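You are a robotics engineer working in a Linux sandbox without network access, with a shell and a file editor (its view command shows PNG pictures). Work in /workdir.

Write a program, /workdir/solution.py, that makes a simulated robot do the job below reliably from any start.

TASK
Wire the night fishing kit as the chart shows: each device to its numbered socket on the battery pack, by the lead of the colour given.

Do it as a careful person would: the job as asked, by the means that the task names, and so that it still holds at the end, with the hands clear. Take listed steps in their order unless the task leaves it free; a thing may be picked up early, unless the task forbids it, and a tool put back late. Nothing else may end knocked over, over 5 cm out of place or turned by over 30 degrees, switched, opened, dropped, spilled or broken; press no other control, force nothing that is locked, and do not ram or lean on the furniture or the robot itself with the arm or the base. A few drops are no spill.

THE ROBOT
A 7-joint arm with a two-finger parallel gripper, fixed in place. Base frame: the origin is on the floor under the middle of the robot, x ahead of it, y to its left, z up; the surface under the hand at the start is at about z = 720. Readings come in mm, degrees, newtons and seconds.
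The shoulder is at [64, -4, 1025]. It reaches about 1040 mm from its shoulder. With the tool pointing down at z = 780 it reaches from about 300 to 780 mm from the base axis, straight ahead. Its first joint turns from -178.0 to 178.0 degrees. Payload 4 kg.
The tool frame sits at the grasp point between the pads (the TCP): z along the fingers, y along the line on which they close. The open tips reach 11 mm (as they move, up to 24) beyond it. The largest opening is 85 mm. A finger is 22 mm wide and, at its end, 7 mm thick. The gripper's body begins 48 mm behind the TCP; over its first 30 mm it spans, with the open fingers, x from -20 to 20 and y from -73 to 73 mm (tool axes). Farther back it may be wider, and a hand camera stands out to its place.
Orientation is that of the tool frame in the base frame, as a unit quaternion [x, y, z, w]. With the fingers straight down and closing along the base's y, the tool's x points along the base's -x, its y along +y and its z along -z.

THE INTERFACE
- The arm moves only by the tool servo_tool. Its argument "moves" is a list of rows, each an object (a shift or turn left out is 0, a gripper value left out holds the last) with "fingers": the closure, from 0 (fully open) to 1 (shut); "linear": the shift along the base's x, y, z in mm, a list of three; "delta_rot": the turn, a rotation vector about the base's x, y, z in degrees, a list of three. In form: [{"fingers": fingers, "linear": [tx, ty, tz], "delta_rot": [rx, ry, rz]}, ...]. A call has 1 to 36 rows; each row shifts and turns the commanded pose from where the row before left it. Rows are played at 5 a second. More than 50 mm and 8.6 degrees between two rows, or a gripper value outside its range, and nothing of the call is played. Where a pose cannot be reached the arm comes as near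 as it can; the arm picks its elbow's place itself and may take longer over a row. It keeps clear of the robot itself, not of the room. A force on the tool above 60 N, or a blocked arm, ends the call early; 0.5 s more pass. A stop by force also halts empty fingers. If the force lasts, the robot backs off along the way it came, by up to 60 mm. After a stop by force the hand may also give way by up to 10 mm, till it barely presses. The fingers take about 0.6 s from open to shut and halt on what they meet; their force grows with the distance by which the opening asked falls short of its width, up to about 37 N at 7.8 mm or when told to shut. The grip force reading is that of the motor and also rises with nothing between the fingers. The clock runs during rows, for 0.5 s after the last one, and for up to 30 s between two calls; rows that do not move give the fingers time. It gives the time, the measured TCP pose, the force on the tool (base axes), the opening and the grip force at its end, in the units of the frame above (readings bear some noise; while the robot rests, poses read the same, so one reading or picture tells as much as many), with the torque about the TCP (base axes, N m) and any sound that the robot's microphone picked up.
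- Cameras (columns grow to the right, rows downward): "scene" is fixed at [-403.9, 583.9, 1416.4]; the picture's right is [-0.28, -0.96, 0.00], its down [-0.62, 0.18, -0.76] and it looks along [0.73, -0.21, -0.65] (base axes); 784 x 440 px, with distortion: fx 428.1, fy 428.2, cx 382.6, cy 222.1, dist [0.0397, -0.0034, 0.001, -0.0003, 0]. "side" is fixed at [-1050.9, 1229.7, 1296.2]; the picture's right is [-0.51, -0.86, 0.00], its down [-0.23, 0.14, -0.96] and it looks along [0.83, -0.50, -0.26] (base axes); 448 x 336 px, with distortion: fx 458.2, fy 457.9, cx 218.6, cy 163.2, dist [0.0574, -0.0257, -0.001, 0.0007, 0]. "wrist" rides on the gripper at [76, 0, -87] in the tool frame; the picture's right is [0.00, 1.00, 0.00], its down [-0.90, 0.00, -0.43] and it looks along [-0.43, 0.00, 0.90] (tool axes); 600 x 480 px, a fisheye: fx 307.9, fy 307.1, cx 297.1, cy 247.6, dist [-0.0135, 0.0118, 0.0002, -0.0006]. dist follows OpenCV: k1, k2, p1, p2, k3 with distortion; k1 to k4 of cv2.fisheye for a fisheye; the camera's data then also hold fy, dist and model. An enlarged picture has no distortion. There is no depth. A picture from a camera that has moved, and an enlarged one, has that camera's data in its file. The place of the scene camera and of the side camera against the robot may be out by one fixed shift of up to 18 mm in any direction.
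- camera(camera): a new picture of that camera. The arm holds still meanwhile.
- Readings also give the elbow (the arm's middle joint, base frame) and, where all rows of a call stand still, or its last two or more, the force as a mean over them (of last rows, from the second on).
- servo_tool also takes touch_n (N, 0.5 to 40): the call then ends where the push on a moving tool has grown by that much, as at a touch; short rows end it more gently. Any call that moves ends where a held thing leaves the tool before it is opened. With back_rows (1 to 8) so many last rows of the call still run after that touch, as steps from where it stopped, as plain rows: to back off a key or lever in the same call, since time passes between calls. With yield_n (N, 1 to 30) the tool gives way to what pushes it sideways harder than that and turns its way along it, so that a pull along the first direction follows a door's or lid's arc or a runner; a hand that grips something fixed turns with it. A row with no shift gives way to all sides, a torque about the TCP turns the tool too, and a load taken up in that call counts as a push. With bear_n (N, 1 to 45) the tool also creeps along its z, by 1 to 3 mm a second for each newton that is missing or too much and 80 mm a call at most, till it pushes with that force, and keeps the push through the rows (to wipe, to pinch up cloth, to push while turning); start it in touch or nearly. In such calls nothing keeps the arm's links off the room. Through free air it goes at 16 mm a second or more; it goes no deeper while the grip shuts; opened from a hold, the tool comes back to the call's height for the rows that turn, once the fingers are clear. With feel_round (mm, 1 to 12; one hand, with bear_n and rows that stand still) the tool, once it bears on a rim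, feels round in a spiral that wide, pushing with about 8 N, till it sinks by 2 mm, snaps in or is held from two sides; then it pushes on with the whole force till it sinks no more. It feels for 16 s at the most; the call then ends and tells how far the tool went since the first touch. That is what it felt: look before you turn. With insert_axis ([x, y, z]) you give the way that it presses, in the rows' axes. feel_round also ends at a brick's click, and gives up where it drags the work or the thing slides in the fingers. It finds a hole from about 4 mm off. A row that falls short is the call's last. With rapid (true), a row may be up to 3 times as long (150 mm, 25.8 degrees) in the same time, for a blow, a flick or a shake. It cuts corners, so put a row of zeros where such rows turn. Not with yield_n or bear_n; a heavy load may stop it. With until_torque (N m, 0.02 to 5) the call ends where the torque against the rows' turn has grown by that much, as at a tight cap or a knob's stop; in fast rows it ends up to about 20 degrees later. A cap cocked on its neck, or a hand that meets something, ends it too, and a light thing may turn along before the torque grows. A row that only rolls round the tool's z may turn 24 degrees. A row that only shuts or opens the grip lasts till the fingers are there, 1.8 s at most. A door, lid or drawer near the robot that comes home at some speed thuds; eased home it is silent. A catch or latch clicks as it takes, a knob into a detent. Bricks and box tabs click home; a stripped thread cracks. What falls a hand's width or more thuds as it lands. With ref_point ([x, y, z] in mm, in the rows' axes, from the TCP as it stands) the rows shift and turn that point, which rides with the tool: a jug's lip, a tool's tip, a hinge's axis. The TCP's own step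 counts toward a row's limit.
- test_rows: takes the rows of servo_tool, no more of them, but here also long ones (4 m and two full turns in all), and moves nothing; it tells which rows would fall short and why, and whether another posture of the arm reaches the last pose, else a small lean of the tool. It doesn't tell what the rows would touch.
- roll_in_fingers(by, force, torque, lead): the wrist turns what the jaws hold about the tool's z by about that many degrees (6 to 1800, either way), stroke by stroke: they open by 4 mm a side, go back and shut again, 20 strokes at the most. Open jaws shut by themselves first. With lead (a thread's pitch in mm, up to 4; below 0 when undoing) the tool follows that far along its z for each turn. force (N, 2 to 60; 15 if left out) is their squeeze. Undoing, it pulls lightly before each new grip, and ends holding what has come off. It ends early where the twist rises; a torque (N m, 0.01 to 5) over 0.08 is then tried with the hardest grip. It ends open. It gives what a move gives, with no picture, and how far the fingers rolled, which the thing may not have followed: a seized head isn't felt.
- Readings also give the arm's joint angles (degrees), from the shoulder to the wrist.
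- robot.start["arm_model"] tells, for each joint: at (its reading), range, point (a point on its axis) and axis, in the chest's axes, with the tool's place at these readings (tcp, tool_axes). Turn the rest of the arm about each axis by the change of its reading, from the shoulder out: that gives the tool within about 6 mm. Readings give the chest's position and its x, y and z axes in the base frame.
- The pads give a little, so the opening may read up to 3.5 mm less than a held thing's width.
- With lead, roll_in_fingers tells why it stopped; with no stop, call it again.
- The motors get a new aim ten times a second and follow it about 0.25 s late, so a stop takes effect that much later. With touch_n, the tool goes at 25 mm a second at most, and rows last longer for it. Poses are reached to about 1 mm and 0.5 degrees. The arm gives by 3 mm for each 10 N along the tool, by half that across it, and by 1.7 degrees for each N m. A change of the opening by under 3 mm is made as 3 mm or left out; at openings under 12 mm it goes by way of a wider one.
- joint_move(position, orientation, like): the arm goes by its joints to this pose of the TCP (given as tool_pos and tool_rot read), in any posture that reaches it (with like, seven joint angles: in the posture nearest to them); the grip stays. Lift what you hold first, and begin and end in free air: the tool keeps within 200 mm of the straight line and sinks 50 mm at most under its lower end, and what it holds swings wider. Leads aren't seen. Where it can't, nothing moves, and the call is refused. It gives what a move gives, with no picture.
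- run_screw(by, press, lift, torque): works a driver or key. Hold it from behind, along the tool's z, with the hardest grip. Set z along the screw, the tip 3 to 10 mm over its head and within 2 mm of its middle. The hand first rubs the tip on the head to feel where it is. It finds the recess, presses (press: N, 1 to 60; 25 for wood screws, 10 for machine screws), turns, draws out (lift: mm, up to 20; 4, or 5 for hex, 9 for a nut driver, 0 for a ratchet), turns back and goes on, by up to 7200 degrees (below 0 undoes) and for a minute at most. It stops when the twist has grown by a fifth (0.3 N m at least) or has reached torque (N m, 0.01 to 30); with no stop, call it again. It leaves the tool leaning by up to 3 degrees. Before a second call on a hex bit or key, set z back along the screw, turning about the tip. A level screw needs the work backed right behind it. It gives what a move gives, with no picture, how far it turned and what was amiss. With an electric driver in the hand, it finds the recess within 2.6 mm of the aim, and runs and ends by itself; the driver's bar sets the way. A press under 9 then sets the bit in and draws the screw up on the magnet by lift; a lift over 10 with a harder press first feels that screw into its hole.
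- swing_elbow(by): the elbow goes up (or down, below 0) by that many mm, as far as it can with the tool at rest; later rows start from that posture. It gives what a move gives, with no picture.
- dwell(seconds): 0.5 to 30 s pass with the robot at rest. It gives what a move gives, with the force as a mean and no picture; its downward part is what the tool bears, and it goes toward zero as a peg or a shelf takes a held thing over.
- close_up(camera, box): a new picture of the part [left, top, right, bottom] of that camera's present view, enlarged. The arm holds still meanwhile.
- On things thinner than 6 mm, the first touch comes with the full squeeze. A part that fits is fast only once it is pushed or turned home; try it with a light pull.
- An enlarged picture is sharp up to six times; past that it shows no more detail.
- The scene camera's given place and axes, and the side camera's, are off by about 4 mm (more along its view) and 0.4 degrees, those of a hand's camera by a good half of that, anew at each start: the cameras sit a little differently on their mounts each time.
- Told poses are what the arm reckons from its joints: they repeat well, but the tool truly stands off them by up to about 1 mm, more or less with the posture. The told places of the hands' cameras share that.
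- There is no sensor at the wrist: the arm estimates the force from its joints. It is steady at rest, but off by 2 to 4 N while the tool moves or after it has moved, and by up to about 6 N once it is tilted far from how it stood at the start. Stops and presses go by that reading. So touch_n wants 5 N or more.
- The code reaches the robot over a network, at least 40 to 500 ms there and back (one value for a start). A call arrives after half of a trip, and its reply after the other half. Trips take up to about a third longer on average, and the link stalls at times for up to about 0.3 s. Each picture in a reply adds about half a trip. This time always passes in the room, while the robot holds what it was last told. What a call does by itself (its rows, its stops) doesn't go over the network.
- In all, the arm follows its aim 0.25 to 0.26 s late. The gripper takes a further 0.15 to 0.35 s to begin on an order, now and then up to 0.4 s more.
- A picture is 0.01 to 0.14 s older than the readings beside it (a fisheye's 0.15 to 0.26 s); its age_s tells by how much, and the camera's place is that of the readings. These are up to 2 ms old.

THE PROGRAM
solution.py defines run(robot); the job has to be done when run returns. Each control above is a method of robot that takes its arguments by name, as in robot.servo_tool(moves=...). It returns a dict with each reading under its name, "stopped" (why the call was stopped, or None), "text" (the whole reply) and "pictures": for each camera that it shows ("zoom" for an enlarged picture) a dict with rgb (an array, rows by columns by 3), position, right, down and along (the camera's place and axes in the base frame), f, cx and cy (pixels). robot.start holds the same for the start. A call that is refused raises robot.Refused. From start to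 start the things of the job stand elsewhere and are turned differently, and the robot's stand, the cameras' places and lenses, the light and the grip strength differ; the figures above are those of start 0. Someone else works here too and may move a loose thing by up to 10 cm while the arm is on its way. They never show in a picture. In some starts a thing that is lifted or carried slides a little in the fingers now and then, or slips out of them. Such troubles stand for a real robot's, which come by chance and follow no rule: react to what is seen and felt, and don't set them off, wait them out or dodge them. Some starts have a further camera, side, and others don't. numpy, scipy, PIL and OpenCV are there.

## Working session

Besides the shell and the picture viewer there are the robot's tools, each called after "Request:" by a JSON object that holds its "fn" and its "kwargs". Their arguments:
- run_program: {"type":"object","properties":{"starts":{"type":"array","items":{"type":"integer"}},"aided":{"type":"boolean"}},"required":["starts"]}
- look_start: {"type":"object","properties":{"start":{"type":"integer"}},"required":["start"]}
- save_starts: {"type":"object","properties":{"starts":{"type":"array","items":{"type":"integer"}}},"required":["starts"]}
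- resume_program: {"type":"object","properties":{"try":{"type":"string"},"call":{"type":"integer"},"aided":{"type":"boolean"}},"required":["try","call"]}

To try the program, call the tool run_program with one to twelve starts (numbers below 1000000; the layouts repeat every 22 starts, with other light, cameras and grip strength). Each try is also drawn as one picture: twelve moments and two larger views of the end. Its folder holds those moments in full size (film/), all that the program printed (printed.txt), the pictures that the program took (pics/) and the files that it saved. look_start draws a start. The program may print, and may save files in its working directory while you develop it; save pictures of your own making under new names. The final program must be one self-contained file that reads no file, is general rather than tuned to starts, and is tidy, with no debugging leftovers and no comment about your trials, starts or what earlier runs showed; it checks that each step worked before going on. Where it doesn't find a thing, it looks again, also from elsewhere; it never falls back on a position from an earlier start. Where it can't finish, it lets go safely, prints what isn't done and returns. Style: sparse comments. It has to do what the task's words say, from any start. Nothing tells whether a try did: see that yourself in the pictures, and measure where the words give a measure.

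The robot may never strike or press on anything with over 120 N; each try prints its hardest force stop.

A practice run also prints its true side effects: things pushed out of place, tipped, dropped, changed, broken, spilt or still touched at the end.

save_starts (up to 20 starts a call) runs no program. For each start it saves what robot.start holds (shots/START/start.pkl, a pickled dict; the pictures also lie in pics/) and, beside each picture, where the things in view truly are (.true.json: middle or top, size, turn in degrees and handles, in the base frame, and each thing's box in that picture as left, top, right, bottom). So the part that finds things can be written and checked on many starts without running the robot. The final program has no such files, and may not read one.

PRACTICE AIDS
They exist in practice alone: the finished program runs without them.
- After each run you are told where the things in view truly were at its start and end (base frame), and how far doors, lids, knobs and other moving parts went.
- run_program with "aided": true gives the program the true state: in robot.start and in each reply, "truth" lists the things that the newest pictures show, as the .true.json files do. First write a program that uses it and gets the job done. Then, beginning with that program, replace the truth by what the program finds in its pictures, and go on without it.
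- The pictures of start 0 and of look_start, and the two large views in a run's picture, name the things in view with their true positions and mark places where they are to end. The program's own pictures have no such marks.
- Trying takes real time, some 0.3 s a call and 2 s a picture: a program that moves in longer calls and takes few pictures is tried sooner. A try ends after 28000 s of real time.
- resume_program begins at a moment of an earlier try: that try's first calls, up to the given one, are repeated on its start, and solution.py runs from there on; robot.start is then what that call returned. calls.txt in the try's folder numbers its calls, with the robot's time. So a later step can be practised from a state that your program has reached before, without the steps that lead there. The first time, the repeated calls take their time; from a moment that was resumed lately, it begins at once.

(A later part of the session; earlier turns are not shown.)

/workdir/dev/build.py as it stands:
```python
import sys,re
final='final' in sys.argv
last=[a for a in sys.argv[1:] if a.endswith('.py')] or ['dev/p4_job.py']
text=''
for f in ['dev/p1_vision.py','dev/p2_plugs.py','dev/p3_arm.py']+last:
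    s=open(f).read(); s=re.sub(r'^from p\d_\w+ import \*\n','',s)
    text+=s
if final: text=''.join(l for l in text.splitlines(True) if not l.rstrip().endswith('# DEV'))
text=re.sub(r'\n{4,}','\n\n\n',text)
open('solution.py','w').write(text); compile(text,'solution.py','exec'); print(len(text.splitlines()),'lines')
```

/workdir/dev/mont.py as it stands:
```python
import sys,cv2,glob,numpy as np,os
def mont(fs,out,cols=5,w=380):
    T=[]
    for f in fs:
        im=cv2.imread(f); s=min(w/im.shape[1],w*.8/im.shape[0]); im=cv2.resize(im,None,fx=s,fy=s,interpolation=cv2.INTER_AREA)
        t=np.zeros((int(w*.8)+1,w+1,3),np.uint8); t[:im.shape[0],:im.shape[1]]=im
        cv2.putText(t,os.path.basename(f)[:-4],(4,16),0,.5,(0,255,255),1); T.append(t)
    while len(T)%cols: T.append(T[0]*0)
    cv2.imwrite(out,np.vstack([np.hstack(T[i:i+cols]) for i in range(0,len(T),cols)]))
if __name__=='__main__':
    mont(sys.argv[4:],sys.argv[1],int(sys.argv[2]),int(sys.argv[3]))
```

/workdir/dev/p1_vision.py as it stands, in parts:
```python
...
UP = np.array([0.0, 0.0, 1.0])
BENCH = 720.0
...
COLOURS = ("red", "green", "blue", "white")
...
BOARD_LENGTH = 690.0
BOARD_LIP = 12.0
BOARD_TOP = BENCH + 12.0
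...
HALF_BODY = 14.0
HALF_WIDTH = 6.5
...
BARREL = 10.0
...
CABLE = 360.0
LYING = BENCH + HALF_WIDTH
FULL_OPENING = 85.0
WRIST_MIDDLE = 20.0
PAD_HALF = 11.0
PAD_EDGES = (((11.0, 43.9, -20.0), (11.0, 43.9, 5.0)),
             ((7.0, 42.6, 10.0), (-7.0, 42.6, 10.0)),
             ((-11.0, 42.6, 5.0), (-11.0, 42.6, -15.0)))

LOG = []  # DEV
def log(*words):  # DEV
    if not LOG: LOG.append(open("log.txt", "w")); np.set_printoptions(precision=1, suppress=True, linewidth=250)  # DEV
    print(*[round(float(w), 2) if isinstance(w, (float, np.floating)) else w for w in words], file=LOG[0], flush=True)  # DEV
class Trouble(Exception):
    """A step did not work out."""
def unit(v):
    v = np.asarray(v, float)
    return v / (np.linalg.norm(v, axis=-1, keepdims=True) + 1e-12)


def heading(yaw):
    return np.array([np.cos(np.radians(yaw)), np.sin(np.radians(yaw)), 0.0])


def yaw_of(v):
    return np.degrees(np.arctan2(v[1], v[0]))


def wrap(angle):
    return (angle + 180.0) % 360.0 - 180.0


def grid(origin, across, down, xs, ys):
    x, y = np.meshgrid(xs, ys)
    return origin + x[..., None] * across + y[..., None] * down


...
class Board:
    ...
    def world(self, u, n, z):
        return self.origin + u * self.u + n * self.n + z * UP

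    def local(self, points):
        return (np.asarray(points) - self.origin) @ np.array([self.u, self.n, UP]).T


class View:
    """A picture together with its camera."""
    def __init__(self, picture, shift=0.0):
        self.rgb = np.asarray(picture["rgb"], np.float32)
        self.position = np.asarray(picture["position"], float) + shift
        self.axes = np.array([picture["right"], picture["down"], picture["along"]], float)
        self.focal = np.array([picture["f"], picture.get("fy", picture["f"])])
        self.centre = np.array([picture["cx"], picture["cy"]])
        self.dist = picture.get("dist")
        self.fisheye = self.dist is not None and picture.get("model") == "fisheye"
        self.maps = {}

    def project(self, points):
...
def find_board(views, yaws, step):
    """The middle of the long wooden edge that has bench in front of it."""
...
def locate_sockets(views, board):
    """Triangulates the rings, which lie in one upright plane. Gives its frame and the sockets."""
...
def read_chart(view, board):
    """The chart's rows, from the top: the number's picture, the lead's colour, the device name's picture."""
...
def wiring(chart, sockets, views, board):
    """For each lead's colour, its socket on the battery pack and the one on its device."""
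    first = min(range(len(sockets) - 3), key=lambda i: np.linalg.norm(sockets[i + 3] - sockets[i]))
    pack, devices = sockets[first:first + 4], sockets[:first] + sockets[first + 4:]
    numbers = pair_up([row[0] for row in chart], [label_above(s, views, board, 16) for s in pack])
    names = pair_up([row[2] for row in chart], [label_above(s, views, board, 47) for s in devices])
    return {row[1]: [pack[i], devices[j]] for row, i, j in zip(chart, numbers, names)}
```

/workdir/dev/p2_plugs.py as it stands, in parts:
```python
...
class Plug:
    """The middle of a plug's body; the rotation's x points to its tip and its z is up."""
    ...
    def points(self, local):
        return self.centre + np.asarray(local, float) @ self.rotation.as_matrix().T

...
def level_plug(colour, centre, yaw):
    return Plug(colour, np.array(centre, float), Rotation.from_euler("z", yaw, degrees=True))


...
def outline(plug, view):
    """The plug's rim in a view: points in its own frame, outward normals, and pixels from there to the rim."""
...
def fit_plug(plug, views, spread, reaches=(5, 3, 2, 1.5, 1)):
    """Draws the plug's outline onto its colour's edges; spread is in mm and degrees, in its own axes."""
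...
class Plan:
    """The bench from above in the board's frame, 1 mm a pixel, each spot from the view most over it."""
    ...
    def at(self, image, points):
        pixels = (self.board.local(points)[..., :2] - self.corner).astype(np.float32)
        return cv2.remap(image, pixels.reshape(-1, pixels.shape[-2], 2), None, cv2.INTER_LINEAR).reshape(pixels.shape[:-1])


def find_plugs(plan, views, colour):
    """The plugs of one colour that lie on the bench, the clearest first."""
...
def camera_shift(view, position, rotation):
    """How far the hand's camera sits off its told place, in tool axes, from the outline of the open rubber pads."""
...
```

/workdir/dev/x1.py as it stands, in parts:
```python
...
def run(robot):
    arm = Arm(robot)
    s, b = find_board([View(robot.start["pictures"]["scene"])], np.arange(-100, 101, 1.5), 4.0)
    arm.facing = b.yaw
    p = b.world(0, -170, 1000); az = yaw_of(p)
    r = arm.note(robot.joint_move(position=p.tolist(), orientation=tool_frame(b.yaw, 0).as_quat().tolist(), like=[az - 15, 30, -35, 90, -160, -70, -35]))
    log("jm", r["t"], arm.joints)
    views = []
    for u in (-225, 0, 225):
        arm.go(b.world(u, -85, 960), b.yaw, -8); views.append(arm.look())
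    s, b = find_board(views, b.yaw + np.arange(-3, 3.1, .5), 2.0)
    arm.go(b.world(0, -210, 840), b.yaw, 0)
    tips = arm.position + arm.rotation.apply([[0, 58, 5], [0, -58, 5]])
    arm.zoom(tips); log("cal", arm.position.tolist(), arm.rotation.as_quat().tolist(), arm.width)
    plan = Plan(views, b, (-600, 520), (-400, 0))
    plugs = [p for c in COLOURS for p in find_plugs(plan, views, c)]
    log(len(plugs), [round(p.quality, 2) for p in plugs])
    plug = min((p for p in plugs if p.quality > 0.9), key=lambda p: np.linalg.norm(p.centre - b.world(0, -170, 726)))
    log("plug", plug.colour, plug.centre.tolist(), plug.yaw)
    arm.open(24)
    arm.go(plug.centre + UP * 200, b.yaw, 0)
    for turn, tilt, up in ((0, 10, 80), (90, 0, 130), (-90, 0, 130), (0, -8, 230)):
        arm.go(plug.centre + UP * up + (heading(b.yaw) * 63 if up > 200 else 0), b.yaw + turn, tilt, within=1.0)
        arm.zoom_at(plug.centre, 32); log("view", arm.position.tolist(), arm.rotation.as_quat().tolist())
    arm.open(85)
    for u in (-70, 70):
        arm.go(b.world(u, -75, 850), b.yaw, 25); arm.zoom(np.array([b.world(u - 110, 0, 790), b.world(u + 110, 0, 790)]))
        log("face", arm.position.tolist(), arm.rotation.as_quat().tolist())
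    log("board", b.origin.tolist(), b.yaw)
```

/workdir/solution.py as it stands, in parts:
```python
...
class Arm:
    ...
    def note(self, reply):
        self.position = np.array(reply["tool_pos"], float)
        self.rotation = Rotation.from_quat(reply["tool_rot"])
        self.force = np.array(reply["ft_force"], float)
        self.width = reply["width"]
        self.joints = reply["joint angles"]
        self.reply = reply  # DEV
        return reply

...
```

```bash
cd /workdir && cat > dev/p3_arm.py <<'E'
from p2_plugs import *


def tool_frame(yaw, tilt):
    """Fingers down and leaning towards yaw by tilt, with the camera behind them."""
    ahead, t = heading(yaw), np.radians(tilt)
    z = ahead * np.sin(t) - UP * np.cos(t)
    x = -ahead * np.cos(t) - UP * np.sin(t)
    return Rotation.from_matrix(np.column_stack([x, np.cross(z, x), z]))


def still(count):
    return [{"linear": [0.0, 0.0, 0.0]}] * count


class Arm:
    def __init__(self, robot):
        self.robot = robot
        self.facing = 0.0
        self.shift = np.zeros(3)
        self.note(robot.start)
        self.first = (View(robot.start["pictures"]["wrist"]), self.position, self.rotation)
        model = robot.start["arm_model"]
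        shoulder, elbow, wrist = np.array(model["point"])[[1, 3, 5]]
        upper, fore = np.linalg.norm(elbow - shoulder), np.linalg.norm(wrist - elbow)
        self.span = np.sqrt(upper ** 2 + fore ** 2 + 2 * upper * fore * np.cos(np.radians(ELBOW_RANGE)))
        self.shoulder = robot.start["chest position"] + shoulder @ np.array(robot.start["chest axes"])
        self.hand = np.linalg.norm(wrist - model["tcp"])

    def note(self, reply):
        self.position = np.array(reply["tool_pos"], float)
        self.rotation = Rotation.from_quat(reply["tool_rot"])
        self.width = reply["width"]
        self.reply = reply  # DEV
        return reply

    def unwound(self, yaw):
        """That yaw, counted within the one turn that the wrist can make."""
        return self.facing + WRIST_MIDDLE + wrap(yaw - self.facing - WRIST_MIDDLE)

    @property
    def yaw(self):
        return self.unwound(yaw_of(self.rotation.apply([0, 1, 0])) - 90)

    @property
    def tilt(self):
        z = self.rotation.apply([0, 0, 1])
        return np.degrees(np.arctan2(z @ heading(self.yaw), -z[2]))

    def in_reach(self, position, frame):
        """The nearest place at that height where the arm can hold the tool so."""
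        wrist = position - frame.apply([0, 0, self.hand]) - self.shoulder
        level = wrist * [1, 1, 0]
        nearest, farthest = np.sqrt(np.maximum(self.span ** 2 - wrist[2] ** 2, 0))
        return position + unit(level) * np.clip(np.linalg.norm(level), nearest, farthest) - level

    def rows(self, position, yaw, tilt, step):
        start_yaw, start_tilt, yaw = self.yaw, self.tilt, self.unwound(yaw)
        count = int(max(np.linalg.norm(position - self.position) / step,
                        np.hypot(yaw - start_yaw, tilt - start_tilt) / 6.0)) + 1
        rows, place, frame = [], self.position, self.rotation
        for t in np.arange(1, count + 1) / count:
            next_frame = tool_frame(start_yaw + t * (yaw - start_yaw), start_tilt + t * (tilt - start_tilt))
            shift = self.in_reach(self.position + t * (position - self.position), next_frame) - place
            shift *= min(1.0, 48.0 / (np.linalg.norm(shift) + 1e-9))
            rows.append({"linear": shift.tolist(), "delta_rot": (next_frame * frame.inv()).as_rotvec(degrees=True).tolist()})
            place, frame = place + shift, next_frame
        return rows

    def move(self, position, yaw=None, tilt=None, step=35.0, touch=None, within=8.0):
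        """Goes in a straight line, as far as the reach allows. Tells whether it got there unhindered."""
        yaw, tilt = self.yaw if yaw is None else yaw, self.tilt if tilt is None else tilt
        position = self.in_reach(position, tool_frame(yaw, tilt))
        guard = {"touch_n": touch} if touch else {}
        for _ in range(3):
            rows = self.rows(position, yaw, tilt, step) + still(2)
            for first in range(0, len(rows), 36):
                reply = self.note(self.robot.servo_tool(moves=rows[first:first + 36], **guard))
                if reply["stopped"]:
                    log("  STOPPED", reply["stopped"], "short by", position - self.position, "force", reply["ft_force"])  # DEV
                    return False
            off = np.linalg.norm(position - self.position)
            turned = np.degrees((self.rotation * tool_frame(yaw, tilt).inv()).magnitude())
            if off < within and turned < 0.5 + within / 2:
                return True
        log("  FELL SHORT", position - self.position, turned, reply["joint angles"], [l for l in reply["text"].split("\n") if "short" in l])  # DEV
        return off < within + 1.5 and turned < 2 + within / 2

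    def go(self, position, yaw=None, tilt=None, **how):
        if not self.move(position, yaw, tilt, **how):
            raise Trouble("the hand did not get to its place")

    def open(self, width):
        if abs(self.width - width) > 1.0 or width == 0:
            self.note(self.robot.servo_tool(moves=[{"fingers": 1.0 - width / FULL_OPENING}] + still(3)))

    def shut(self):
        self.open(0)

    def view(self, picture):
        return View(picture, self.rotation.apply(self.shift))

    def look(self):
        return self.view(self.robot.camera(camera="wrist")["pictures"]["wrist"])

    def zoom(self, points):
        """An enlarged picture from the hand that takes in these points."""
        lens, position, rotation = self.first
        pixels = lens.project(position + rotation.apply(self.rotation.inv().apply(points - self.position) - self.shift))
        size = np.array(lens.rgb.shape[1::-1])
        half = np.clip(np.ptp(pixels, axis=0).max() / 2, 50, size.min() / 2)
        middle = np.clip((pixels.min(0) + pixels.max(0)) / 2, half, size - half)
        box = [int(v) for v in np.hstack([middle - half, middle + half])]
        return self.view(self.robot.close_up(camera="wrist", box=box)["pictures"]["zoom"])

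    def zoom_at(self, point, radius):
        return self.zoom(point + radius * np.vstack([np.eye(3), -np.eye(3)]))
E
cat > dev/p4_job.py <<'E'
from p3_arm import *


@dataclass
class Grip:
    """A way to take hold; direct if the plug can go from it straight into a socket."""
    position: np.ndarray
    yaw: float
    tilt: float
    width: float
    cost: float
    direct: bool = False


def hand_points(width):
    """Points round the fingers, the gripper's body and the camera, in tool axes."""
    slices = [(24, -11, 11, width / 2 + 7), (5, -11, 11, width / 2 + 14), (-20, -14, 14, width / 2 + 30),
              (-40, -20, 20, 56), (-64, -20, 20, 66), (-70, -25, 100, 45), (-130, -45, 100, 45)]
    return np.array([(x, y, z) for z, back, front, half in slices
                     for x in (back, front) for y in np.linspace(-half, half, 7)])


def grip_position(point, floor, frame):
    """Where the TCP stands with that point between the pads and the fingertips just down to floor."""
    x, _, z = frame.as_matrix().T
    lowest = FINGERTIP * z[2] - PAD_HALF * abs(x[2])
    return point + z * (floor - lowest - point[2]) / z[2]


def footprint(centre, yaw, along, across):
    """Points on both sides of a line through centre, 1 mm apart."""
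    across = np.arange(*across)
    return grid(centre, heading(yaw), heading(yaw + 90), np.arange(*along), np.hstack([-across, across]))


def seat(colour, socket, board):
    return level_plug(colour, socket - HALF_BODY * board.n, board.yaw)


class Job:
    def __init__(self, robot):
        self.robot, self.arm = robot, Arm(robot)
        self.board, self.plan, self.held = None, None, None
        self.sockets, self.seated, self.loose = {}, {}, []
        self.setbacks = dict.fromkeys(COLOURS, 0)

    def find_kit(self):
        arm, yaws = self.arm, np.arange(-100, 101, 1.5)
        score, board = find_board([View(self.robot.start["pictures"]["scene"])], yaws, 4.0)
        views = []
        for bearing in (20, 70, -30):
            if score > 0.3:
                break
            self.swing(heading(bearing) * 420 + UP * (BENCH + 320), bearing)
            views.append(arm.look())
            score, board = find_board(views, yaws, 4.0)
        if score <= 0.3:
            raise Trouble("the board with the kit was not found")
        self.board, arm.facing = board, board.yaw
        self.swing(board.world(0, -170, BENCH + 280), board.yaw)
        self.calibrate()
        score, board = find_board(self.overview(), board.yaw + np.arange(-4, 4.1, 0.5), 2.0)
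        if score > 0.3:
            self.board = board

    def swing(self, position, yaw):
        """Takes the posture with the wrist flipped, in which the hand can turn both ways."""
        bearing = yaw_of(position)
        flipped = [bearing - 15, 30, -35, 90, -160, -70, -35]
        for route in ([(0, flipped)], [(50, None), (50, flipped), (0, flipped)], [(0, None)]):
            try:
                for tilt, like in route:
                    pose = {"position": position.tolist(), "orientation": tool_frame(yaw, tilt).as_quat().tolist()}
                    self.arm.note(self.robot.joint_move(**pose, **({"like": like} if like else {})))
                log("swing", route, self.arm.reply["joint angles"])  # DEV
                return
            except self.robot.Refused:
                continue
        raise Trouble("the arm cannot get over the bench")

    def calibrate(self):
        arm = self.arm
        arm.open(FULL_OPENING)
        for u in (0, 120, -120):
            arm.go(self.board.world(u, -210, BENCH + 130), self.board.yaw, 0)
            view = arm.zoom(arm.position + arm.rotation.apply([[0, 58, 0], [0, -58, 0]]))
            shift, quality = camera_shift(view, arm.position, arm.rotation)
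            log("shift", shift, quality)  # DEV
            if quality > 0.6:
                arm.shift = arm.shift + shift
                return
        raise Trouble("the fingers were not made out in the hand's picture")

    def rise(self):
        if self.arm.position[2] < ABOVE_KIT - 15:
            self.arm.go(np.array([*self.arm.position[:2], ABOVE_KIT]))

    def overview(self, offset=0.0):
        arm, board = self.arm, self.board
        self.rise()
        arm.open(FULL_OPENING)
        side = 1 if board.local(arm.position)[0] > 0 else -1
        views = []
        for u in (230, 0, -230):
            arm.go(board.world(side * u + offset, -85, ABOVE_KIT), board.yaw, -8, step=45)
            views.append(arm.look())
        return views

    def read_wiring(self):
        arm = self.arm
        for offset, height in ((0, 0), (30, 15), (-30, -10)):
            try:
                views = []
                side = 1 if self.board.local(arm.position)[0] > 0 else -1
                for u in side * np.array([240, 120, 0, -120, -240]) + offset:
                    arm.go(self.board.world(u, -60, BENCH + 148 + height), self.board.yaw, 25)
                    views.append(arm.zoom(np.array([self.board.world(u + du, 0, BENCH + 60) for du in (-125, 125)])))
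                board, sockets = locate_sockets(views, self.board)
                log("sockets", board.local(sockets).T.round(1).tolist() if sockets else None)  # DEV
                if len(sockets) != 8:
                    raise Trouble(f"{len(sockets)} sockets were found instead of 8")
                self.board = board = Board(np.mean([sockets[0], sockets[-1]], 0) * [1, 1, 0], board.yaw)
                arm.go(board.world(offset, -60, BENCH + 325 + 2 * height), board.yaw, 48)
                chart = read_chart(arm.zoom(np.array([board.world(u, 280, BENCH + 170) for u in (-260, 260)])), board)
                self.sockets = wiring(chart, sockets, views, board)
                log("board", board.origin, board.yaw, {c: [round(board.local(s)[0]) for s in v] for c, v in self.sockets.items()})  # DEV
                return
            except Trouble as trouble:
                log("READ", trouble)  # DEV
                last = trouble
        raise last

    def survey(self, offset):
        """Notes which sockets have their plugs and where the other plugs lie."""
        views = self.overview(offset)
        self.plan = Plan(views, self.board, (-620, 560), (-400, 0))
        self.loose = []
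        for colour, sockets in self.sockets.items():
            self.seated[colour] = [self.in_socket(colour, socket, views) for socket in sockets]
            self.loose += find_plugs(self.plan, views, colour)[:self.seated[colour].count(False)]
        log("SURVEY t", self.arm.reply["t"], {c[0]: "".join("X" if s else "-" for s in v) for c, v in self.seated.items()}, [f"{p.colour[0]}({self.board.local(p.centre)[0]:.0f},{self.board.local(p.centre)[1]:.0f},{wrap(p.yaw - self.board.yaw):.0f},q{p.quality:.2f})" for p in self.loose])  # DEV

    def in_socket(self, colour, socket, views):
        home = seat(colour, socket, self.board)
        view = min(views, key=lambda v: abs((v.position - socket) @ self.board.u))
        plug = fit_plug(home, [view], [3, 3, 0.3, 1, 1, 3], reaches=(3, 2, 1.5))
        return plug.quality > 0.4 and np.linalg.norm(plug.centre - home.centre) < 5

    def open_sockets(self):
        return [(colour, socket) for colour, sockets in self.sockets.items()
                for socket, seated in zip(sockets, self.seated.get(colour, [False, False])) if not seated]

    def anchors(self, colour):
        return [s for s, seated in zip(self.sockets[colour], self.seated[colour]) if seated]

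    def hand_fits(self, position, yaw, tilt, width):
        """Whether the arm reaches that pose with the hand clear of the kit and of the plugs in it."""
        frame = tool_frame(yaw, tilt)
        if abs(self.arm.unwound(yaw) - self.arm.facing - WRIST_MIDDLE) > 165:
            return False
        if any(np.linalg.norm(self.arm.in_reach(p, frame) - p) > 0.1 for p in (position, position + HOVER * UP)):
            return False
        u, n, z = self.board.local(position + frame.apply(hand_points(width))).T
        hit = (abs(u) < BOARD_LENGTH / 2 + 15) & (n > np.where(z < BOARD_TOP + 4, -BOARD_LIP - 5, -5))
        for socket in (s for colour in self.sockets for s in self.anchors(colour)):
            hit |= (abs(u - self.board.local(socket)[0]) < 17) & (n > -45) & (z < socket[2] + 12)
        return not np.any(hit & (z < ABOVE_KIT - 35))

    def plan_grip(self, plug, plan):
        """The best grip on a lying plug, or None where something is in the fingers' way."""
        foreign = np.max([plan.maps[c] for c in COLOURS if c != plug.colour], 0)
        others = [p for p in self.loose if p.colour != plug.colour or np.linalg.norm(p.centre - plug.centre) > 12]
        raised = plug.centre[2] - LYING
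        options = []
        for along, width in itertools.product((-3, 0, -6, -9, -12), (25, 21, 18)):
            point = plug.points([along, 0, 0])
            if plan.at(foreign, footprint(point, plug.yaw, (-12, 13), (0.5, 5))).sum() > 8:
                continue
            room = footprint(point, plug.yaw, (-12, 13), (7.5, width / 2 + 8.5))
            if plan.at(plan.bench, room).min() == 0 or any(
                    np.all(abs(p.local(room)[..., :2] + [3, 0]) < [HALF_BODY + 5, HALF_WIDTH + 0.5], -1).any() for p in others):
                continue
            own = plan.at(plan.maps[plug.colour], room) * (abs(plug.local(room)[..., 1]) > 12)
            crowded = (plan.at(foreign, room) + own).sum() > 4
            floor = BENCH + max(raised + 1.2, 5.0 * crowded)
            cost = 2 * abs(along + 3) + 2 * (25 - width) + 40 * (floor > BENCH + raised + 2.5)
            options.append((cost, point, floor, width))
        grips = []
        for (cost, point, floor, width), (turn, lean, extra) in itertools.product(options, LEANS):
            tilt = lean + plug.pitch * np.cos(np.radians(turn))
            position = grip_position(point, floor, tool_frame(plug.yaw + turn, tilt))
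            grips.append(Grip(position, plug.yaw + turn, tilt, width, cost + extra, turn == 0 and lean > 5))
        grips.sort(key=lambda grip: grip.cost)
        return next((g for g in grips if self.hand_fits(g.position, g.yaw, g.tilt, g.width)), None)

    def next_move(self):
        """The easiest plug to put in next, and its socket. A lead's ends are not to pass each other."""
        board, moves = self.board, []
        for plug in self.loose:
            grip = self.plan_grip(plug, self.plan)
            if grip is None:
                continue
            sockets = sorted((s for c, s in self.open_sockets() if c == plug.colour), key=lambda s: s @ board.u)
            twins = [p for p in self.loose if p.colour == plug.colour and p is not plug]
            cost = 3 * grip.cost + 150 * self.setbacks[plug.colour]
            socket = sockets[0]
            if len(sockets) == 2 and twins:
                side = np.sign((plug.centre - twins[0].centre) @ board.u)
                socket = sockets[int(side > 0)]
                cost += 1000 * (side * (socket - twins[0].centre) @ board.u < 20)
            elif len(sockets) == 2:
                socket = max(sockets, key=lambda s: np.linalg.norm(s - plug.centre))
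                cost += 500
            moves.append((cost + np.linalg.norm(socket - plug.centre), plug, socket))
        return min(moves, key=lambda move: move[0], default=(0, None, None))[1:]

    def inspect(self, plug):
        """Looks at a plug from straight above, then from where the hand will come down. Gives it and its grip."""
        arm, board = self.arm, self.board
        above = plug.centre * [1, 1, 0] + 63 * board.n + ABOVE_KIT * UP
        arm.go(above, board.yaw, -8, step=45)
        top = arm.zoom_at(plug.centre, 55)
        plug = fit_plug(plug, [top], [5, 5, 0.3, 1, 1, 10])
        if plug.quality < 0.5:
            raise Trouble("the plug is no longer where it was")
        u, n, _ = board.local(plug.centre).round()
        plan = Plan([top], board, (u - 55, u + 55), (n - 55, n + 55))
        grip = self.plan_grip(plug, plan)
        if grip is None:
            raise Trouble("the plug is hemmed in")
        arm.open(grip.width + 8)
        arm.go(np.array([*grip.position[:2], ABOVE_KIT]), grip.yaw, grip.tilt)
        arm.go(grip.position + (HOVER + 50) * UP, grip.yaw, grip.tilt)
        arm.go(grip.position + HOVER * UP, grip.yaw, grip.tilt, step=25, touch=10)
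        near = arm.zoom_at(plug.centre, 35)
        sight = (top.position - plug.centre) / (top.position - plug.centre)[2]
        fits = [fit_plug(Plug(plug.colour, plug.centre + lift * sight, plug.rotation), [top, near], [5, 5, 6, 3, 6, 10])
                for lift in (0, 7, 14, 22)]
        plug = max(fits, key=lambda fit: fit.quality)
        log("  seen", board.local(plug.centre), "yaw", plug.yaw, "pitch", plug.pitch, "q", plug.quality)  # DEV
        if plug.centre[2] < LYING + 1.8:
            plug = fit_plug(level_plug(plug.colour, [*plug.centre[:2], LYING], plug.yaw), [near], [3, 3, 0.1, 0.5, 0.5, 3])
        final = self.plan_grip(plug, plan)
        if plug.quality < 0.45 or final is None or abs(wrap(final.yaw - grip.yaw)) > 30:
            raise Trouble("the plug is not as it looked from above")
        log("  grip", plug.local(final.position), "tilt", final.tilt, "w", final.width, "cost", final.cost, final.direct)  # DEV
        return plug, final

    def take(self, grip):
        arm = self.arm
        arm.open(grip.width)
        arm.go(grip.position + 16 * UP, grip.yaw, grip.tilt, step=12, touch=10, within=0.6)
        arm.move(grip.position, grip.yaw, grip.tilt, step=4, touch=7, within=1.0)
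        log("  down", arm.position - grip.position, arm.reply["ft_force"])  # DEV
        if arm.position[2] > grip.position[2] + 4.5:
            raise Trouble("the fingers met something on the way down")
        arm.shut()

    def pick(self, plug, grip):
        arm = self.arm
        self.take(grip)
        log("  shut", arm.width, arm.reply["gripper_force"], arm.reply["ft_force"])  # DEV
        if not self.holds_plug():
            raise Trouble("the fingers did not close on the plug alone")
        centre = arm.rotation.inv().apply(plug.centre - arm.position) * [1, 0, 1]
        axis = unit(arm.rotation.inv().apply(plug.axis) * [1, 0, 1])
        side = np.array([0, -np.sign(axis[0]), 0])
        self.held = Plug(plug.colour, centre, Rotation.from_matrix(np.column_stack([axis, side, np.cross(axis, side)])))
        self.check_hold([2, 0.3, 0.7, 0.5, 2, 0.5])

    def holds_plug(self):
        return 2 * HALF_WIDTH - 3.5 < self.arm.width < 2 * HALF_WIDTH + 2

    def in_hand(self):
        arm, held = self.arm, self.held
        return Plug(held.colour, arm.position + arm.rotation.apply(held.centre), arm.rotation * held.rotation)

    def check_hold(self, spread):
        """Measures how the plug sits between the pads now."""
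        arm, expected = self.arm, self.in_hand()
        if not self.holds_plug():
            raise Trouble("the plug slipped out of the fingers")
        view = arm.zoom_at(expected.centre, 32)
        plug = fit_plug(expected, [view], spread)
        log("  hold", expected.local(plug.centre), (expected.rotation.inv() * plug.rotation).as_rotvec(degrees=True), "q", plug.quality)  # DEV
        dev_hold(self, view, expected, plug)  # DEV
        if plug.quality < 0.4:
            raise Trouble("the plug does not sit well in the fingers")
        self.held = Plug(plug.colour, arm.rotation.inv().apply(plug.centre - arm.position), arm.rotation.inv() * plug.rotation)

    def steer(self, centre, yaw, touch=14, **how):
        """Brings the held plug to that place, level and pointing along yaw."""
        axis = self.held.axis
        if axis[0] > 0:
            yaw, axis = yaw + 180, -axis
        tilt = np.degrees(np.arctan2(axis[2], -axis[0]))
        arrived = self.arm.move(centre - tool_frame(yaw, tilt).apply(self.held.centre), yaw, tilt, touch=touch, **how)
        if not self.holds_plug():
            raise Trouble("the plug slipped out of the fingers")
        return arrived

    def carry(self, u, n):
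        """Takes the held plug low over the bench; a long way goes round the leads that are already in."""
        board, plug = self.board, self.in_hand()
        start_u, start_n, _ = board.local(plug.centre)
        turn = wrap(plug.yaw - board.yaw)
        route = [(start_u, start_n, turn)]
        if abs(u - start_u) > 230 and not self.anchors(plug.colour):
            way = np.sign(u - start_u)
            route += [(start_u + 90 * way, TOW_LINE, -30 * way), (u - 50 * way, TOW_LINE, -30 * way)]
        elif abs(turn) > 45 and start_n > -130:
            route.append((start_u, -130, turn))
        if abs(turn) > 45:
            route.append((u, -110, 0))
        for way_u, way_n, way_turn in route + [(u, n, 0)]:
            if not self.steer(board.world(way_u, way_n, CARRYING), board.yaw + way_turn, step=20):
                raise Trouble("the lead caught on something")

    def insert(self, socket):
        arm, board = self.arm, self.board
        home = seat(self.held.colour, socket, board)
        self.carry(board.local(socket)[0], -55)
        for spiral, push in ((4, 26), (7, 30), (9, 32)):
            self.check_hold([3, 0.3, 3, 0.5, 6, 0.5])
            before = home.centre - (BARREL + 6) * board.n
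            above = before + UP * max(self.in_hand().centre[2] - before[2], 0)
            if not (self.steer(above, board.yaw) and self.steer(before, board.yaw, step=8, within=0.7)):
                raise Trouble("the way to the socket is blocked")
            reply = arm.note(self.robot.servo_tool(moves=still(5), bear_n=push, feel_round=spiral,
                                                   insert_axis=board.n.tolist()))
            gap = home.local(self.in_hand().centre)
            log("  INSERT gap", gap, "tilt", arm.tilt, reply["ft_force"], [l for l in reply["text"].split("\n") if "went" in l or "heard" in l or "stopped" in l or l.startswith("t:")])  # DEV
            if "snap" in reply["text"] or gap[0] > -1.0:
                return
            arm.move(arm.position - (BARREL + 14) * board.n, step=6)
        raise Trouble("the plug did not go into its socket")

    def release(self, width=25):
        arm = self.arm
        arm.open(width)
        self.held = None
        arm.move(arm.position - arm.rotation.apply([0, 0, 45]), step=15)

    def put_down(self, spot=None):
        """Lays the held plug on the bench, clear of the kit."""
        board, plug = self.board, self.in_hand()
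        u, n, _ = board.local(plug.centre if spot is None else spot)
        yaw = plug.yaw if spot is None else board.yaw
        if plug.centre[2] > LYING + 25:
            self.steer(board.world(u, min(n, -95), CARRYING), yaw, step=20)
        floor = grip_position(self.arm.position, BENCH + 1.2, self.arm.rotation)[2]
        drop = min(self.arm.position[2] - floor, self.in_hand().centre[2] - LYING)
        self.arm.move(self.arm.position - drop * UP, step=6, touch=7)
        self.release()

    def let_go(self):
        if self.held is not None and self.holds_plug():
            try:
                self.put_down()
                return
            except Trouble:
                pass
        self.release(max(self.arm.width + 8, 25) if self.arm.width < 40 else self.arm.width)

    def free_spot(self, colour, near):
        """A clear place on the bench that the lead's loose end can reach."""
        plan, board = self.plan, self.board
        taken = (np.max([plan.maps[c] for c in COLOURS if c != colour], 0) > 0.5) | (plan.bench == 0)
        room = np.minimum(cv2.distanceTransform((~taken).astype(np.uint8), cv2.DIST_L2, 3), 45)
        u, n, _ = np.moveaxis(board.local(plan.points), -1, 0)
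        score = room - 0.1 * np.linalg.norm(plan.points - near, axis=-1) - np.maximum(abs(n + 160) - 50, 0)
        score -= np.maximum(abs(u) - 300, 0)
        for socket in self.anchors(colour):
            score -= np.maximum(np.linalg.norm(plan.points - socket, axis=-1) - 0.8 * CABLE, 0)
        return plan.points[np.unravel_index(score.argmax(), score.shape)]

    def connect(self, plug, socket):
        log("MOVE", plug.colour, self.board.local(plug.centre), "->", self.board.local(socket))  # DEV
        plug, grip = self.inspect(plug)
        self.pick(plug, grip)
        if not grip.direct:
            self.steer(np.array([*plug.centre[:2], CARRYING]), plug.yaw, step=20)
            self.put_down(self.free_spot(plug.colour, plug.centre))
            return
        self.insert(socket)
        self.release()
        self.gap_at(plug.colour, socket)

    def gap_at(self, colour, socket):
        """How far the plug in that socket stands out, or None if none is seen there."""
        home = seat(colour, socket, self.board)
        view = self.arm.zoom_at(home.centre, 35)
        plug = fit_plug(home, [view], [5, 2, 0.2, 3, 0.5, 1])
        log("  seated", home.local(plug.centre), "q", plug.quality)  # DEV
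        dev_hold(self, view, home, plug)  # DEV
        return -home.local(plug.centre)[0] if plug.quality > 0.45 else None

    def untangle(self, colour):
        raise Trouble("untangle")

    def wire(self):
        for attempt in range(MOST_MOVES):
            self.survey(offset=(0, 35, -35)[sum(self.setbacks.values()) % 3])
            wanting = [colour for colour, _ in self.open_sockets()]
            if not wanting:
                return
            plug, socket = self.next_move()
            colour = plug.colour if plug else min(wanting, key=self.setbacks.get)
            try:
                if plug:
                    self.connect(plug, socket)
                else:
                    self.untangle(colour)
            except Trouble as trouble:
                log("TROUBLE", trouble)  # DEV
                self.setbacks[colour] += 1
                self.let_go()
                if sum(self.setbacks.values()) > 5: raise  # DEV
        raise Trouble("too many tries")


def dev_hold(job, view, expected, plug, count=[0]):  # DEV
    import pickle; count[0] += 1  # DEV
    im = view.rgb.astype(np.uint8)[:, :, ::-1].copy()  # DEV
    for p, col in ((expected, (255, 0, 255)), (plug, (0, 255, 255))):  # DEV
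        loc, nr, rad, sc = outline(p, view)  # DEV
        for q in view.project(p.points(loc)) + nr * rad[:, None]: cv2.circle(im, tuple((q * 16).astype(int)), 24, col, -1, cv2.LINE_AA, 4)  # DEV
    cv2.imwrite(f"hold{count[0]:02d}.jpg", im)  # DEV
    truth = job.arm.reply.get("truth")  # DEV
def run(robot):
    job = Job(robot)
    try:
        job.find_kit()
        job.read_wiring()
        job.wire()
        print("All four leads are plugged in as the chart shows.")
        print("t", job.arm.reply["t"], job.setbacks)  # DEV
    except Trouble as trouble:
        print("Not done:", trouble)
E
python3 - <<'E'
s=open('/workdir/dev/p1_vision.py').read()
s=s.replace('''WRIST_MIDDLE = 20.0
''','''WRIST_MIDDLE = 20.0
ELBOW_RANGE = (142.0, 16.0)
FINGERTIP = 24.0
''')
s=s.replace('''

LOG = []''','''
ABOVE_KIT = BENCH + 235.0
CARRYING = BENCH + 80.0
HOVER = 60.0
TOW_LINE = -210.0
LEANS = ((0, 10, 0), (0, 22, 30), (0, 0, 100), (0, -15, 110), (180, 10, 120), (180, -10, 130))
MOST_MOVES = 45


LOG = []''')
open('/workdir/dev/p1_vision.py','w').write(s)
E
python3 dev/build.py
```

```text
1090 lines
```

Request:
{"fn": "run_program", "kwargs": {"starts": [0]}}

```text
start 0: the program ran to its end; ended at 631 s after 324 calls; force stops 0; side effects: none; picture: runs/008_start0/film.png
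truly, at the start (base frame, mm): blue lead middle [246.0, 354.0, 723.0]; blue plug middle [306.0, 468.0, 726.0], turned -61.0 degrees; blue plug middle [375.0, 339.0, 726.0], turned -60.0 degrees; red lead middle [456.0, 95.0, 723.0]; red plug middle [436.0, 222.0, 726.0], turned -25.0 degrees; red plug middle [567.0, 162.0, 726.0], turned -25.0 degrees; green lead middle [14.0, 506.0, 723.0]; green plug middle [-1.0, 634.0, 726.0], turned -28.0 degrees; green plug middle [127.0, 568.0, 726.0], turned -27.0 degrees; white lead middle [342.0, 254.0, 724.0]; white plug middle [358.0, 382.0, 726.0], turned -42.0 degrees; white plug middle [467.0, 286.0, 726.0], turned -42.0 degrees
truly, at the end (base frame, mm): blue lead middle [202.0, 531.0, 746.0]; blue plug middle [174.0, 683.0, 770.0], turned -44.0 degrees; blue plug middle [355.0, 501.0, 770.0], turned -47.0 degrees; red lead middle [270.0, 455.0, 748.0]; red plug middle [253.0, 603.0, 770.0], turned -45.0 degrees; red plug middle [418.0, 438.0, 771.0], turned -45.0 degrees; green lead middle [340.0, 384.0, 751.0]; green plug middle [325.0, 531.0, 771.0], turned -45.0 degrees; green plug middle [488.0, 368.0, 771.0], turned -45.0 degrees; white lead middle [414.0, 317.0, 748.0]; white plug middle [387.0, 469.0, 770.0], turned -45.0 degrees; white plug middle [566.0, 290.0, 770.0], turned -46.0 degrees; wiring chart middle [587.0, 688.0, 853.0], turned -46.0 degrees
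All four leads are plugged in as the chart shows.
t 631.0 {'red': 0, 'green': 0, 'blue': 0, 'white': 0}
```

```bash
cd /workdir && cut -c1-330 runs/008_start0/log.txt | sed -e "s/tool_pos.*the tool went/went/"
```

```text
swing [(0, None)] [40.3, 21.8, -30.5, 91.5, 11.5, 69.6, 152.5]
pads [-0.  -0.8  0.5 -0.3 -0.6 -0.6]
shift [ 0.6  1.9 -2. ] 1.0
sockets [[-280.2, -168.7, -66.7, -22.8, 21.2, 65.2, 164.0, 274.1], [0.0, -0.0, -0.0, 0.0, 0.0, -0.0, 0.0, 0.0], [771.6, 771.0, 770.5, 770.4, 770.7, 770.6, 770.7, 770.3]]
board [379.2 496.6   0. ] 45.11 {'green': [-64, 167], 'blue': [-20, -277], 'white': [24, 277], 'red': [68, -166]}
SURVEY t 45.9 {'g': '--', 'b': '--', 'w': '--', 'r': '--'} ['g(-229,-128,17,q1.00)', 'g(-367,-172,19,q0.95)', 'b(-31,-71,-17,q1.00)', 'b(108,-113,-16,q1.00)', 'w(67,-95,2,q0.98)', 'w(211,-86,3,q0.96)', 'r(369,-104,19,q1.00)', 'r(234,-154,21,q1.00)']
MOVE white [ 67.  -95.  726.5] -> [ 24.3  -0.  770.7]
  seen [ 65.6 -95.7 727.5] yaw 47.8 pitch -3.36 q 0.95
  grip [-6.6 -0.  20.2] tilt 10.0 w 25 cost 0 True
  down [-0.7  0.6 -0. ] [1.7, -0.2, 0.3]
  shut 13.3 36.9 [1.8, -0.1, 0.5]
  hold [ 0.1 -0.  -0. ] [0. 0. 0.] q 0.58
  hold [ 0.5 -0.   0. ] [ 0.  -0.1  0. ] q 0.59
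  INSERT gap [ 1.4 -0.   0.2] tilt 6.0 [-1.7, -1.7, 0.6] ['t: 86.5', 'the tool went since the first touch: [5.7, 5.9, 1.4]', 'heard: snap', 'stopped in row 5: it sank and bears again, or is held from two sides; the commanded pose is now the measured one']
  seated [0.3 0.4 0. ] q 0.87
SURVEY t 100.3 {'g': '--', 'b': '--', 'w': 'X-', 'r': '--'} ['g(-229,-128,17,q1.00)', 'g(-367,-172,19,q0.97)', 'b(-31,-72,-17,q1.00)', 'b(108,-114,-15,q1.00)', 'w(209,-84,-15,q1.00)', 'r(234,-154,20,q1.00)', 'r(369,-105,19,q0.99)']
MOVE white [208.6 -84.1 726.5] -> [277.2   0.  770.3]
  seen [207.9 -84.5 728.3] yaw 29.59 pitch -3.38 q 0.97
  grip [-6.4 -0.1 19.5] tilt 6.62 w 25 cost 0 True
  down [0.  0.6 0.1] [0.7, -0.2, 0.8]
  shut 12.8 36.7 [0.2, 0.4, 1.3]
  hold [-0.5  0.  -0.1] [0.  0.1 0. ] q 0.47
  hold [ 0.1 -0.  -0.3] [0.  0.2 0. ] q 0.52
  INSERT gap [-0.   0.1  2.2] tilt 2.0 [-1.3, -0.6, -0.3] ['t: 147.8', 'the tool went since the first touch: [6.7, 7.0, 3.6]', 'heard: snap', 'stopped in row 5: it sank and bears again, or is held from two sides; the commanded pose is now the measured one']
  seated [0.4 0.3 0. ] q 0.95
SURVEY t 161.2 {'g': '--', 'b': '--', 'w': 'XX', 'r': '--'} ['g(-229,-128,17,q1.00)', 'g(-367,-172,19,q0.96)', 'b(-32,-72,-18,q1.00)', 'b(107,-113,-17,q0.86)', 'r(234,-154,20,q1.00)', 'r(369,-105,19,q1.00)']
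MOVE blue [-31.7 -71.9 726.5] -> [-277.2    0.   771.6]
  seen [-32.  -71.9 727.6] yaw 28.76 pitch -3.71 q 0.95
  grip [-6.6 -0.  20.2] tilt 10.0 w 25 cost 0 True
  FELL SHORT [-0.7 -0.5  0.2] 0.52 [49.0, 48.7, -27.2, 98.8, 47.1, 36.7, 104.0] []
  down [ 0.5 -0.   0.1] [1.1, 1.0, 0.4]
  shut 12.8 36.8 [1.1, 1.2, 1.2]
  hold [0.5 0.2 0. ] [-0.  -0.1 -0. ] q 1.0
  hold [ 0.1 -0.   0.2] [0.  0.4 0. ] q 1.0
  INSERT gap [ 1.6  0.5 -0.5] tilt 5.53 [-1.4, -1.0, -0.4] ['t: 219.2', 'the tool went since the first touch: [5.9, 6.4, 1.9]', 'heard: snap', 'stopped in row 5: it sank and bears again, or is held from two sides; the commanded pose is now the measured one']
  seated [ 0.7  0.8 -0. ] q 1.0
SURVEY t 232.7 {'g': '--', 'b': '-X', 'w': 'XX', 'r': '--'} ['g(-229,-128,18,q0.98)', 'g(-367,-172,19,q0.95)', 'b(-285,3,0,q0.88)', 'r(233,-154,20,q1.00)', 'r(369,-105,19,q1.00)']
MOVE red [ 233.5 -154.3  726.5] -> [-165.7   -0.   771. ]
  seen [ 232.7 -153.2  726.4] yaw 65.27 pitch -0.8 q 1.0
  grip [-6.6 -0.  20.2] tilt 10.0 w 25 cost 0 True
  FELL SHORT [-0.1 -0.4  0.4] 0.31 [-13.5, 60.3, -64.0, 115.8, 75.6, 47.3, 152.7] []
  down [ 0.5 -0.3 -0.1] [-0.3, -0.2, 0.7]
  shut 12.8 37.2 [-0.2, -0.1, 0.7]
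  hold [ 0.  0. -0.] [-0.  0. -0.] q 0.98
  hold [ 0.6 -0.2  0.1] [0.  0.1 0.1] q 0.99
  INSERT gap [ 1.4 -0.4  0. ] tilt 5.68 [-1.4, -2.9, 1.2] ['t: 293.8', 'the tool went since the first touch: [5.6, 6.4, 1.5]', 'heard: snap', 'stopped in row 5: it sank and bears again, or is held from two sides; the commanded pose is now the measured one']
  seated [0.3 0.1 0. ] q 1.0
SURVEY t 307.5 {'g': '--', 'b': '-X', 'w': 'XX', 'r': '-X'} ['g(-229,-128,17,q0.96)', 'g(-368,-172,19,q0.96)', 'b(15,-142,-72,q0.93)', 'r(122,-179,-84,q0.97)']
MOVE blue [  15.1 -142.3  726.5] -> [-19.8   0.  770.4]
  seen [  14.8 -142.1  727.5] yaw -27.34 pitch -2.18 q 0.8
  grip [-6.6  0.  20.2] tilt 10.0 w 25 cost 0 True
  down [0.  0.2 0.7] [1.5, 0.1, 1.9]
  shut 12.8 36.8 [1.6, 0.1, 2.3]
  hold [ 0.1  0.3 -0. ] [-0.  -0.1 -0.1] q 0.92
  hold [ 0.4 -0.2 -0.2] [0.1 0.1 0. ] q 0.99
  INSERT gap [ 1.2 -0.   0.4] tilt 5.76 [-1.7, -1.1, -0.2] ['t: 351.2', 'the tool went since the first touch: [5.4, 6.1, 1.5]', 'heard: snap', 'stopped in row 5: it sank and bears again, or is held from two sides; the commanded pose is now the measured one']
  seated [1.2 0.3 0. ] q 0.99
SURVEY t 365.2 {'g': '--', 'b': 'XX', 'w': 'XX', 'r': '-X'} ['g(-367,-172,19,q0.95)', 'g(-228,-130,17,q0.89)', 'r(112,-175,-81,q1.00)']
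MOVE red [ 111.7 -175.   726.5] -> [ 68.3  -0.  770.6]
  seen [ 111.6 -174.5  727.4] yaw -35.2 pitch 0.62 q 1.0
  grip [-6.6 -0.  20.2] tilt 10.0 w 25 cost 0 True
  down [-0.1 -0.8 -0. ] [0.8, 0.5, 1.3]
  shut 13.3 36.8 [0.8, 0.8, 1.4]
  hold [ 0.1  0.3 -0. ] [-0.  -0.1 -0.1] q 0.87
  hold [ 0.3 -0.1 -0.1] [0.  0.1 0.1] q 1.0
  INSERT gap [ 1.1 -0.   0.4] tilt 5.64 [-0.6, -0.9, -0.3] ['t: 406.8', 'the tool went since the first touch: [5.5, 5.7, 1.5]', 'heard: snap', 'stopped in row 5: it sank and bears again, or is held from two sides; the commanded pose is now the measured one']
  seated [0.9 0.1 0. ] q 1.0
SURVEY t 420.6 {'g': '--', 'b': 'XX', 'w': 'XX', 'r': 'XX'} ['g(-367,-172,20,q0.97)', 'g(-228,-130,17,q0.89)']
MOVE green [-228.2 -129.6  726.5] -> [167.1   0.  770.7]
  seen [-229.2 -129.6  729.2] yaw 62.43 pitch -1.52 q 0.88
  grip [-6.7  0.1 21. ] tilt 8.48 w 25 cost 0 True
  down [0.2 0.5 0.3] [1.5, -0.4, 2.4]
  shut 13.3 36.8 [1.3, 0.6, 3.3]
  hold [-0.8 -0.1 -0.2] [ 0.   0.2 -0. ] q 1.0
  hold [ 0.2 -0.1 -0.5] [ 0.   0.1 -0. ] q 1.0
  INSERT gap [-3.8 -0.8 10.2] tilt 9.6 [-10.9, 0.2, -3.3] ['t: 492.9', 'the tool went since the first touch: [3.3, 3.9, 9.9]']
  hold [-0.   0.2 -0.1] [-0.  -0.2 -0.1] q 0.62
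  INSERT gap [ 5.3  0.5 -0.1] tilt 1.92 [-1.5, -2.1, 2.4] ['t: 508.8', 'the tool went since the first touch: [10.6, 11.9, 0.8]', 'stopped in row 5: it sank and bears again, or is held from two sides; the commanded pose is now the measured one']
  seated [-1.  -0.5  0. ] q 0.17
SURVEY t 522.4 {'g': '--', 'b': 'XX', 'w': 'XX', 'r': 'XX'} ['g(165,-25,-10,q1.00)', 'g(-108,-200,86,q0.98)']
MOVE green [165.1 -25.1 726.5] -> [167.1   0.  770.7]
  seen [165.  -26.2 726.6] yaw 35.59 pitch -1.2 q 1.0
  grip [-9.6  0.  20.2] tilt 10.0 w 25 cost 6 True
  down [0.7 0.  0.4] [0.3, 0.0, 0.0]
  shut 12.8 36.2 [0.5, 0.1, 0.2]
  hold [0.4 0.  0. ] [-0. -0. -0.] q 1.0
  hold [ 0.3 -0.1  0. ] [0.  0.1 0. ] q 1.0
  INSERT gap [ 1.6 -0.5  0.3] tilt 5.57 [-1.3, -2.2, -0.4] ['t: 559.6', 'the tool went since the first touch: [6.0, 5.8, 1.6]', 'heard: snap', 'stopped in row 5: it sank and bears again, or is held from two sides; the commanded pose is now the measured one']
  seated [0.8 0.  0. ] q 1.0
SURVEY t 573.5 {'g': '-X', 'b': 'XX', 'w': 'XX', 'r': 'XX'} ['g(-108,-200,84,q0.99)']
MOVE green [-107.8 -199.8  726.5] -> [-63.7  -0.  770.5]
  seen [-108.8 -198.9  725. ] yaw 128.03 pitch 0.22 q 1.0
  grip [-6.6  0.  20.2] tilt 10.0 w 25 cost 0 True
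  down [ 0.1 -0.1  0.3] [-0.1, -0.4, 1.4]
  shut 13.3 36.7 [0.1, -0.4, 1.4]
  hold [0.3 0.2 0. ] [-0.  -0.  -0.1] q 0.92
  hold [ 0.5 -0.   0.5] [ 0.  -0.1 -0. ] q 1.0
  INSERT gap [0.7 0.2 0.8] tilt 5.56 [-0.6, -2.7, 0.1] ['t: 617.1', 'the tool went since the first touch: [5.8, 5.6, 1.6]', 'heard: snap', 'stopped in row 5: it sank and bears again, or is held from two sides; the commanded pose is now the measured one']
  seated [1.  0.1 0. ] q 1.0
SURVEY t 631.0 {'g': 'XX', 'b': 'XX', 'w': 'XX', 'r': 'XX'} []
```

View /workdir/runs/008_start0/film.png

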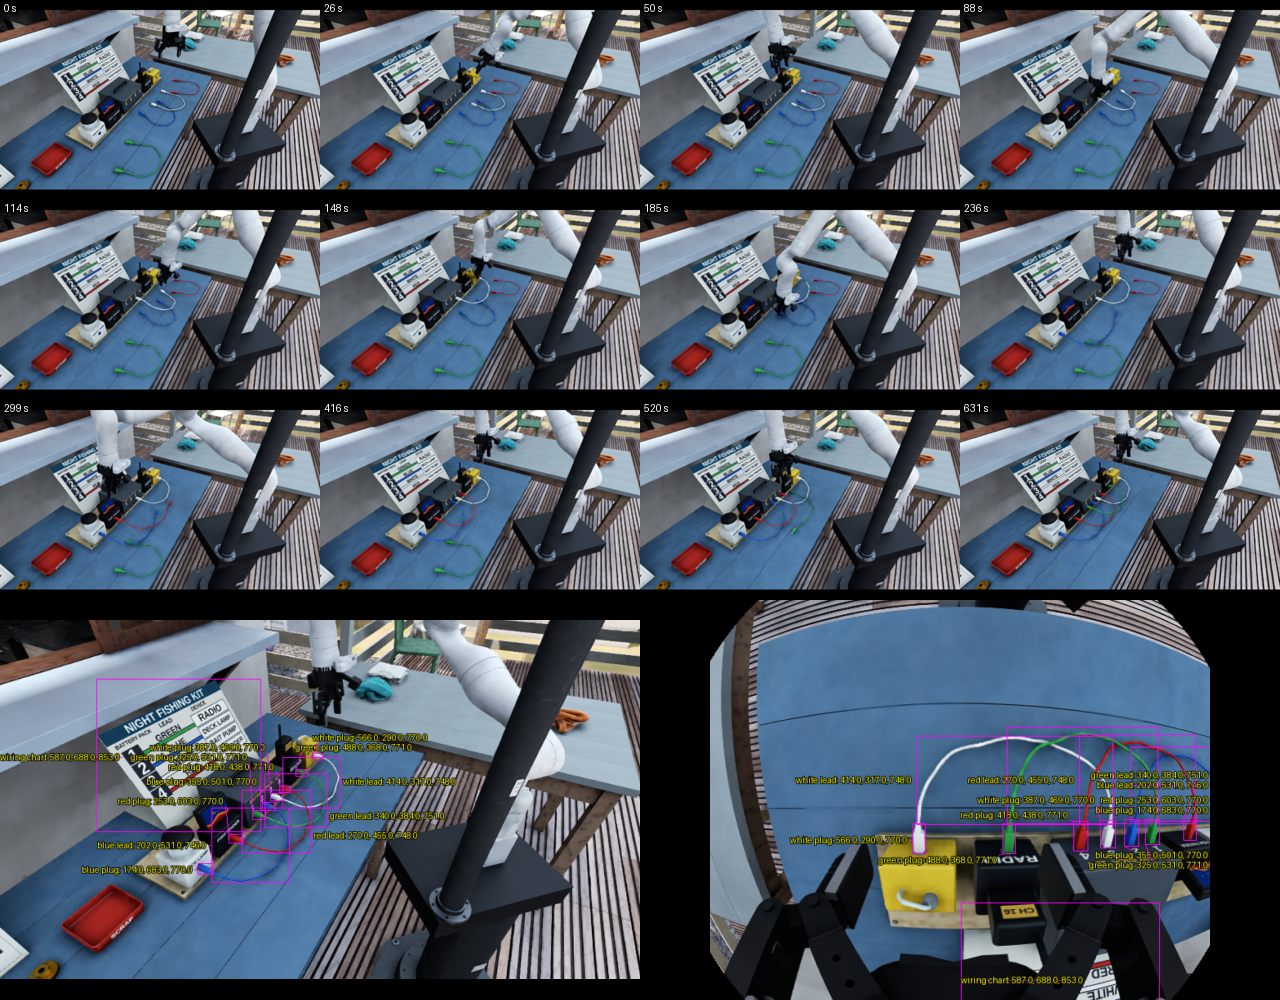

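```bash
cd /workdir && ls runs/008_start0 | tr '\n' ' '; grep -n "joint_move" runs/008_start0/calls.txt | cut -c1-400; python3 dev/mont.py v/a.png 5 460 runs/008_start0/hold0[1-6].jpg runs/008_start0/hold0[7-9].jpg runs/008_start0/hold19.jpg runs/008_start0/hold2[0-4].jpg
```

```text
calls.txt film film.png hold01.jpg hold02.jpg hold03.jpg hold04.jpg hold05.jpg hold06.jpg hold07.jpg hold08.jpg hold09.jpg hold10.jpg hold11.jpg hold12.jpg hold13.jpg hold14.jpg hold15.jpg hold16.jpg hold17.jpg hold18.jpg hold19.jpg hold20.jpg hold21.jpg hold22.jpg hold23.jpg hold24.jpg hold25.jpg hold26.jpg hold27.jpg hold28.jpg log.txt pics printed.txt solution.py 1:1 6.9 s joint_move
2:2 12.7 s joint_move
```

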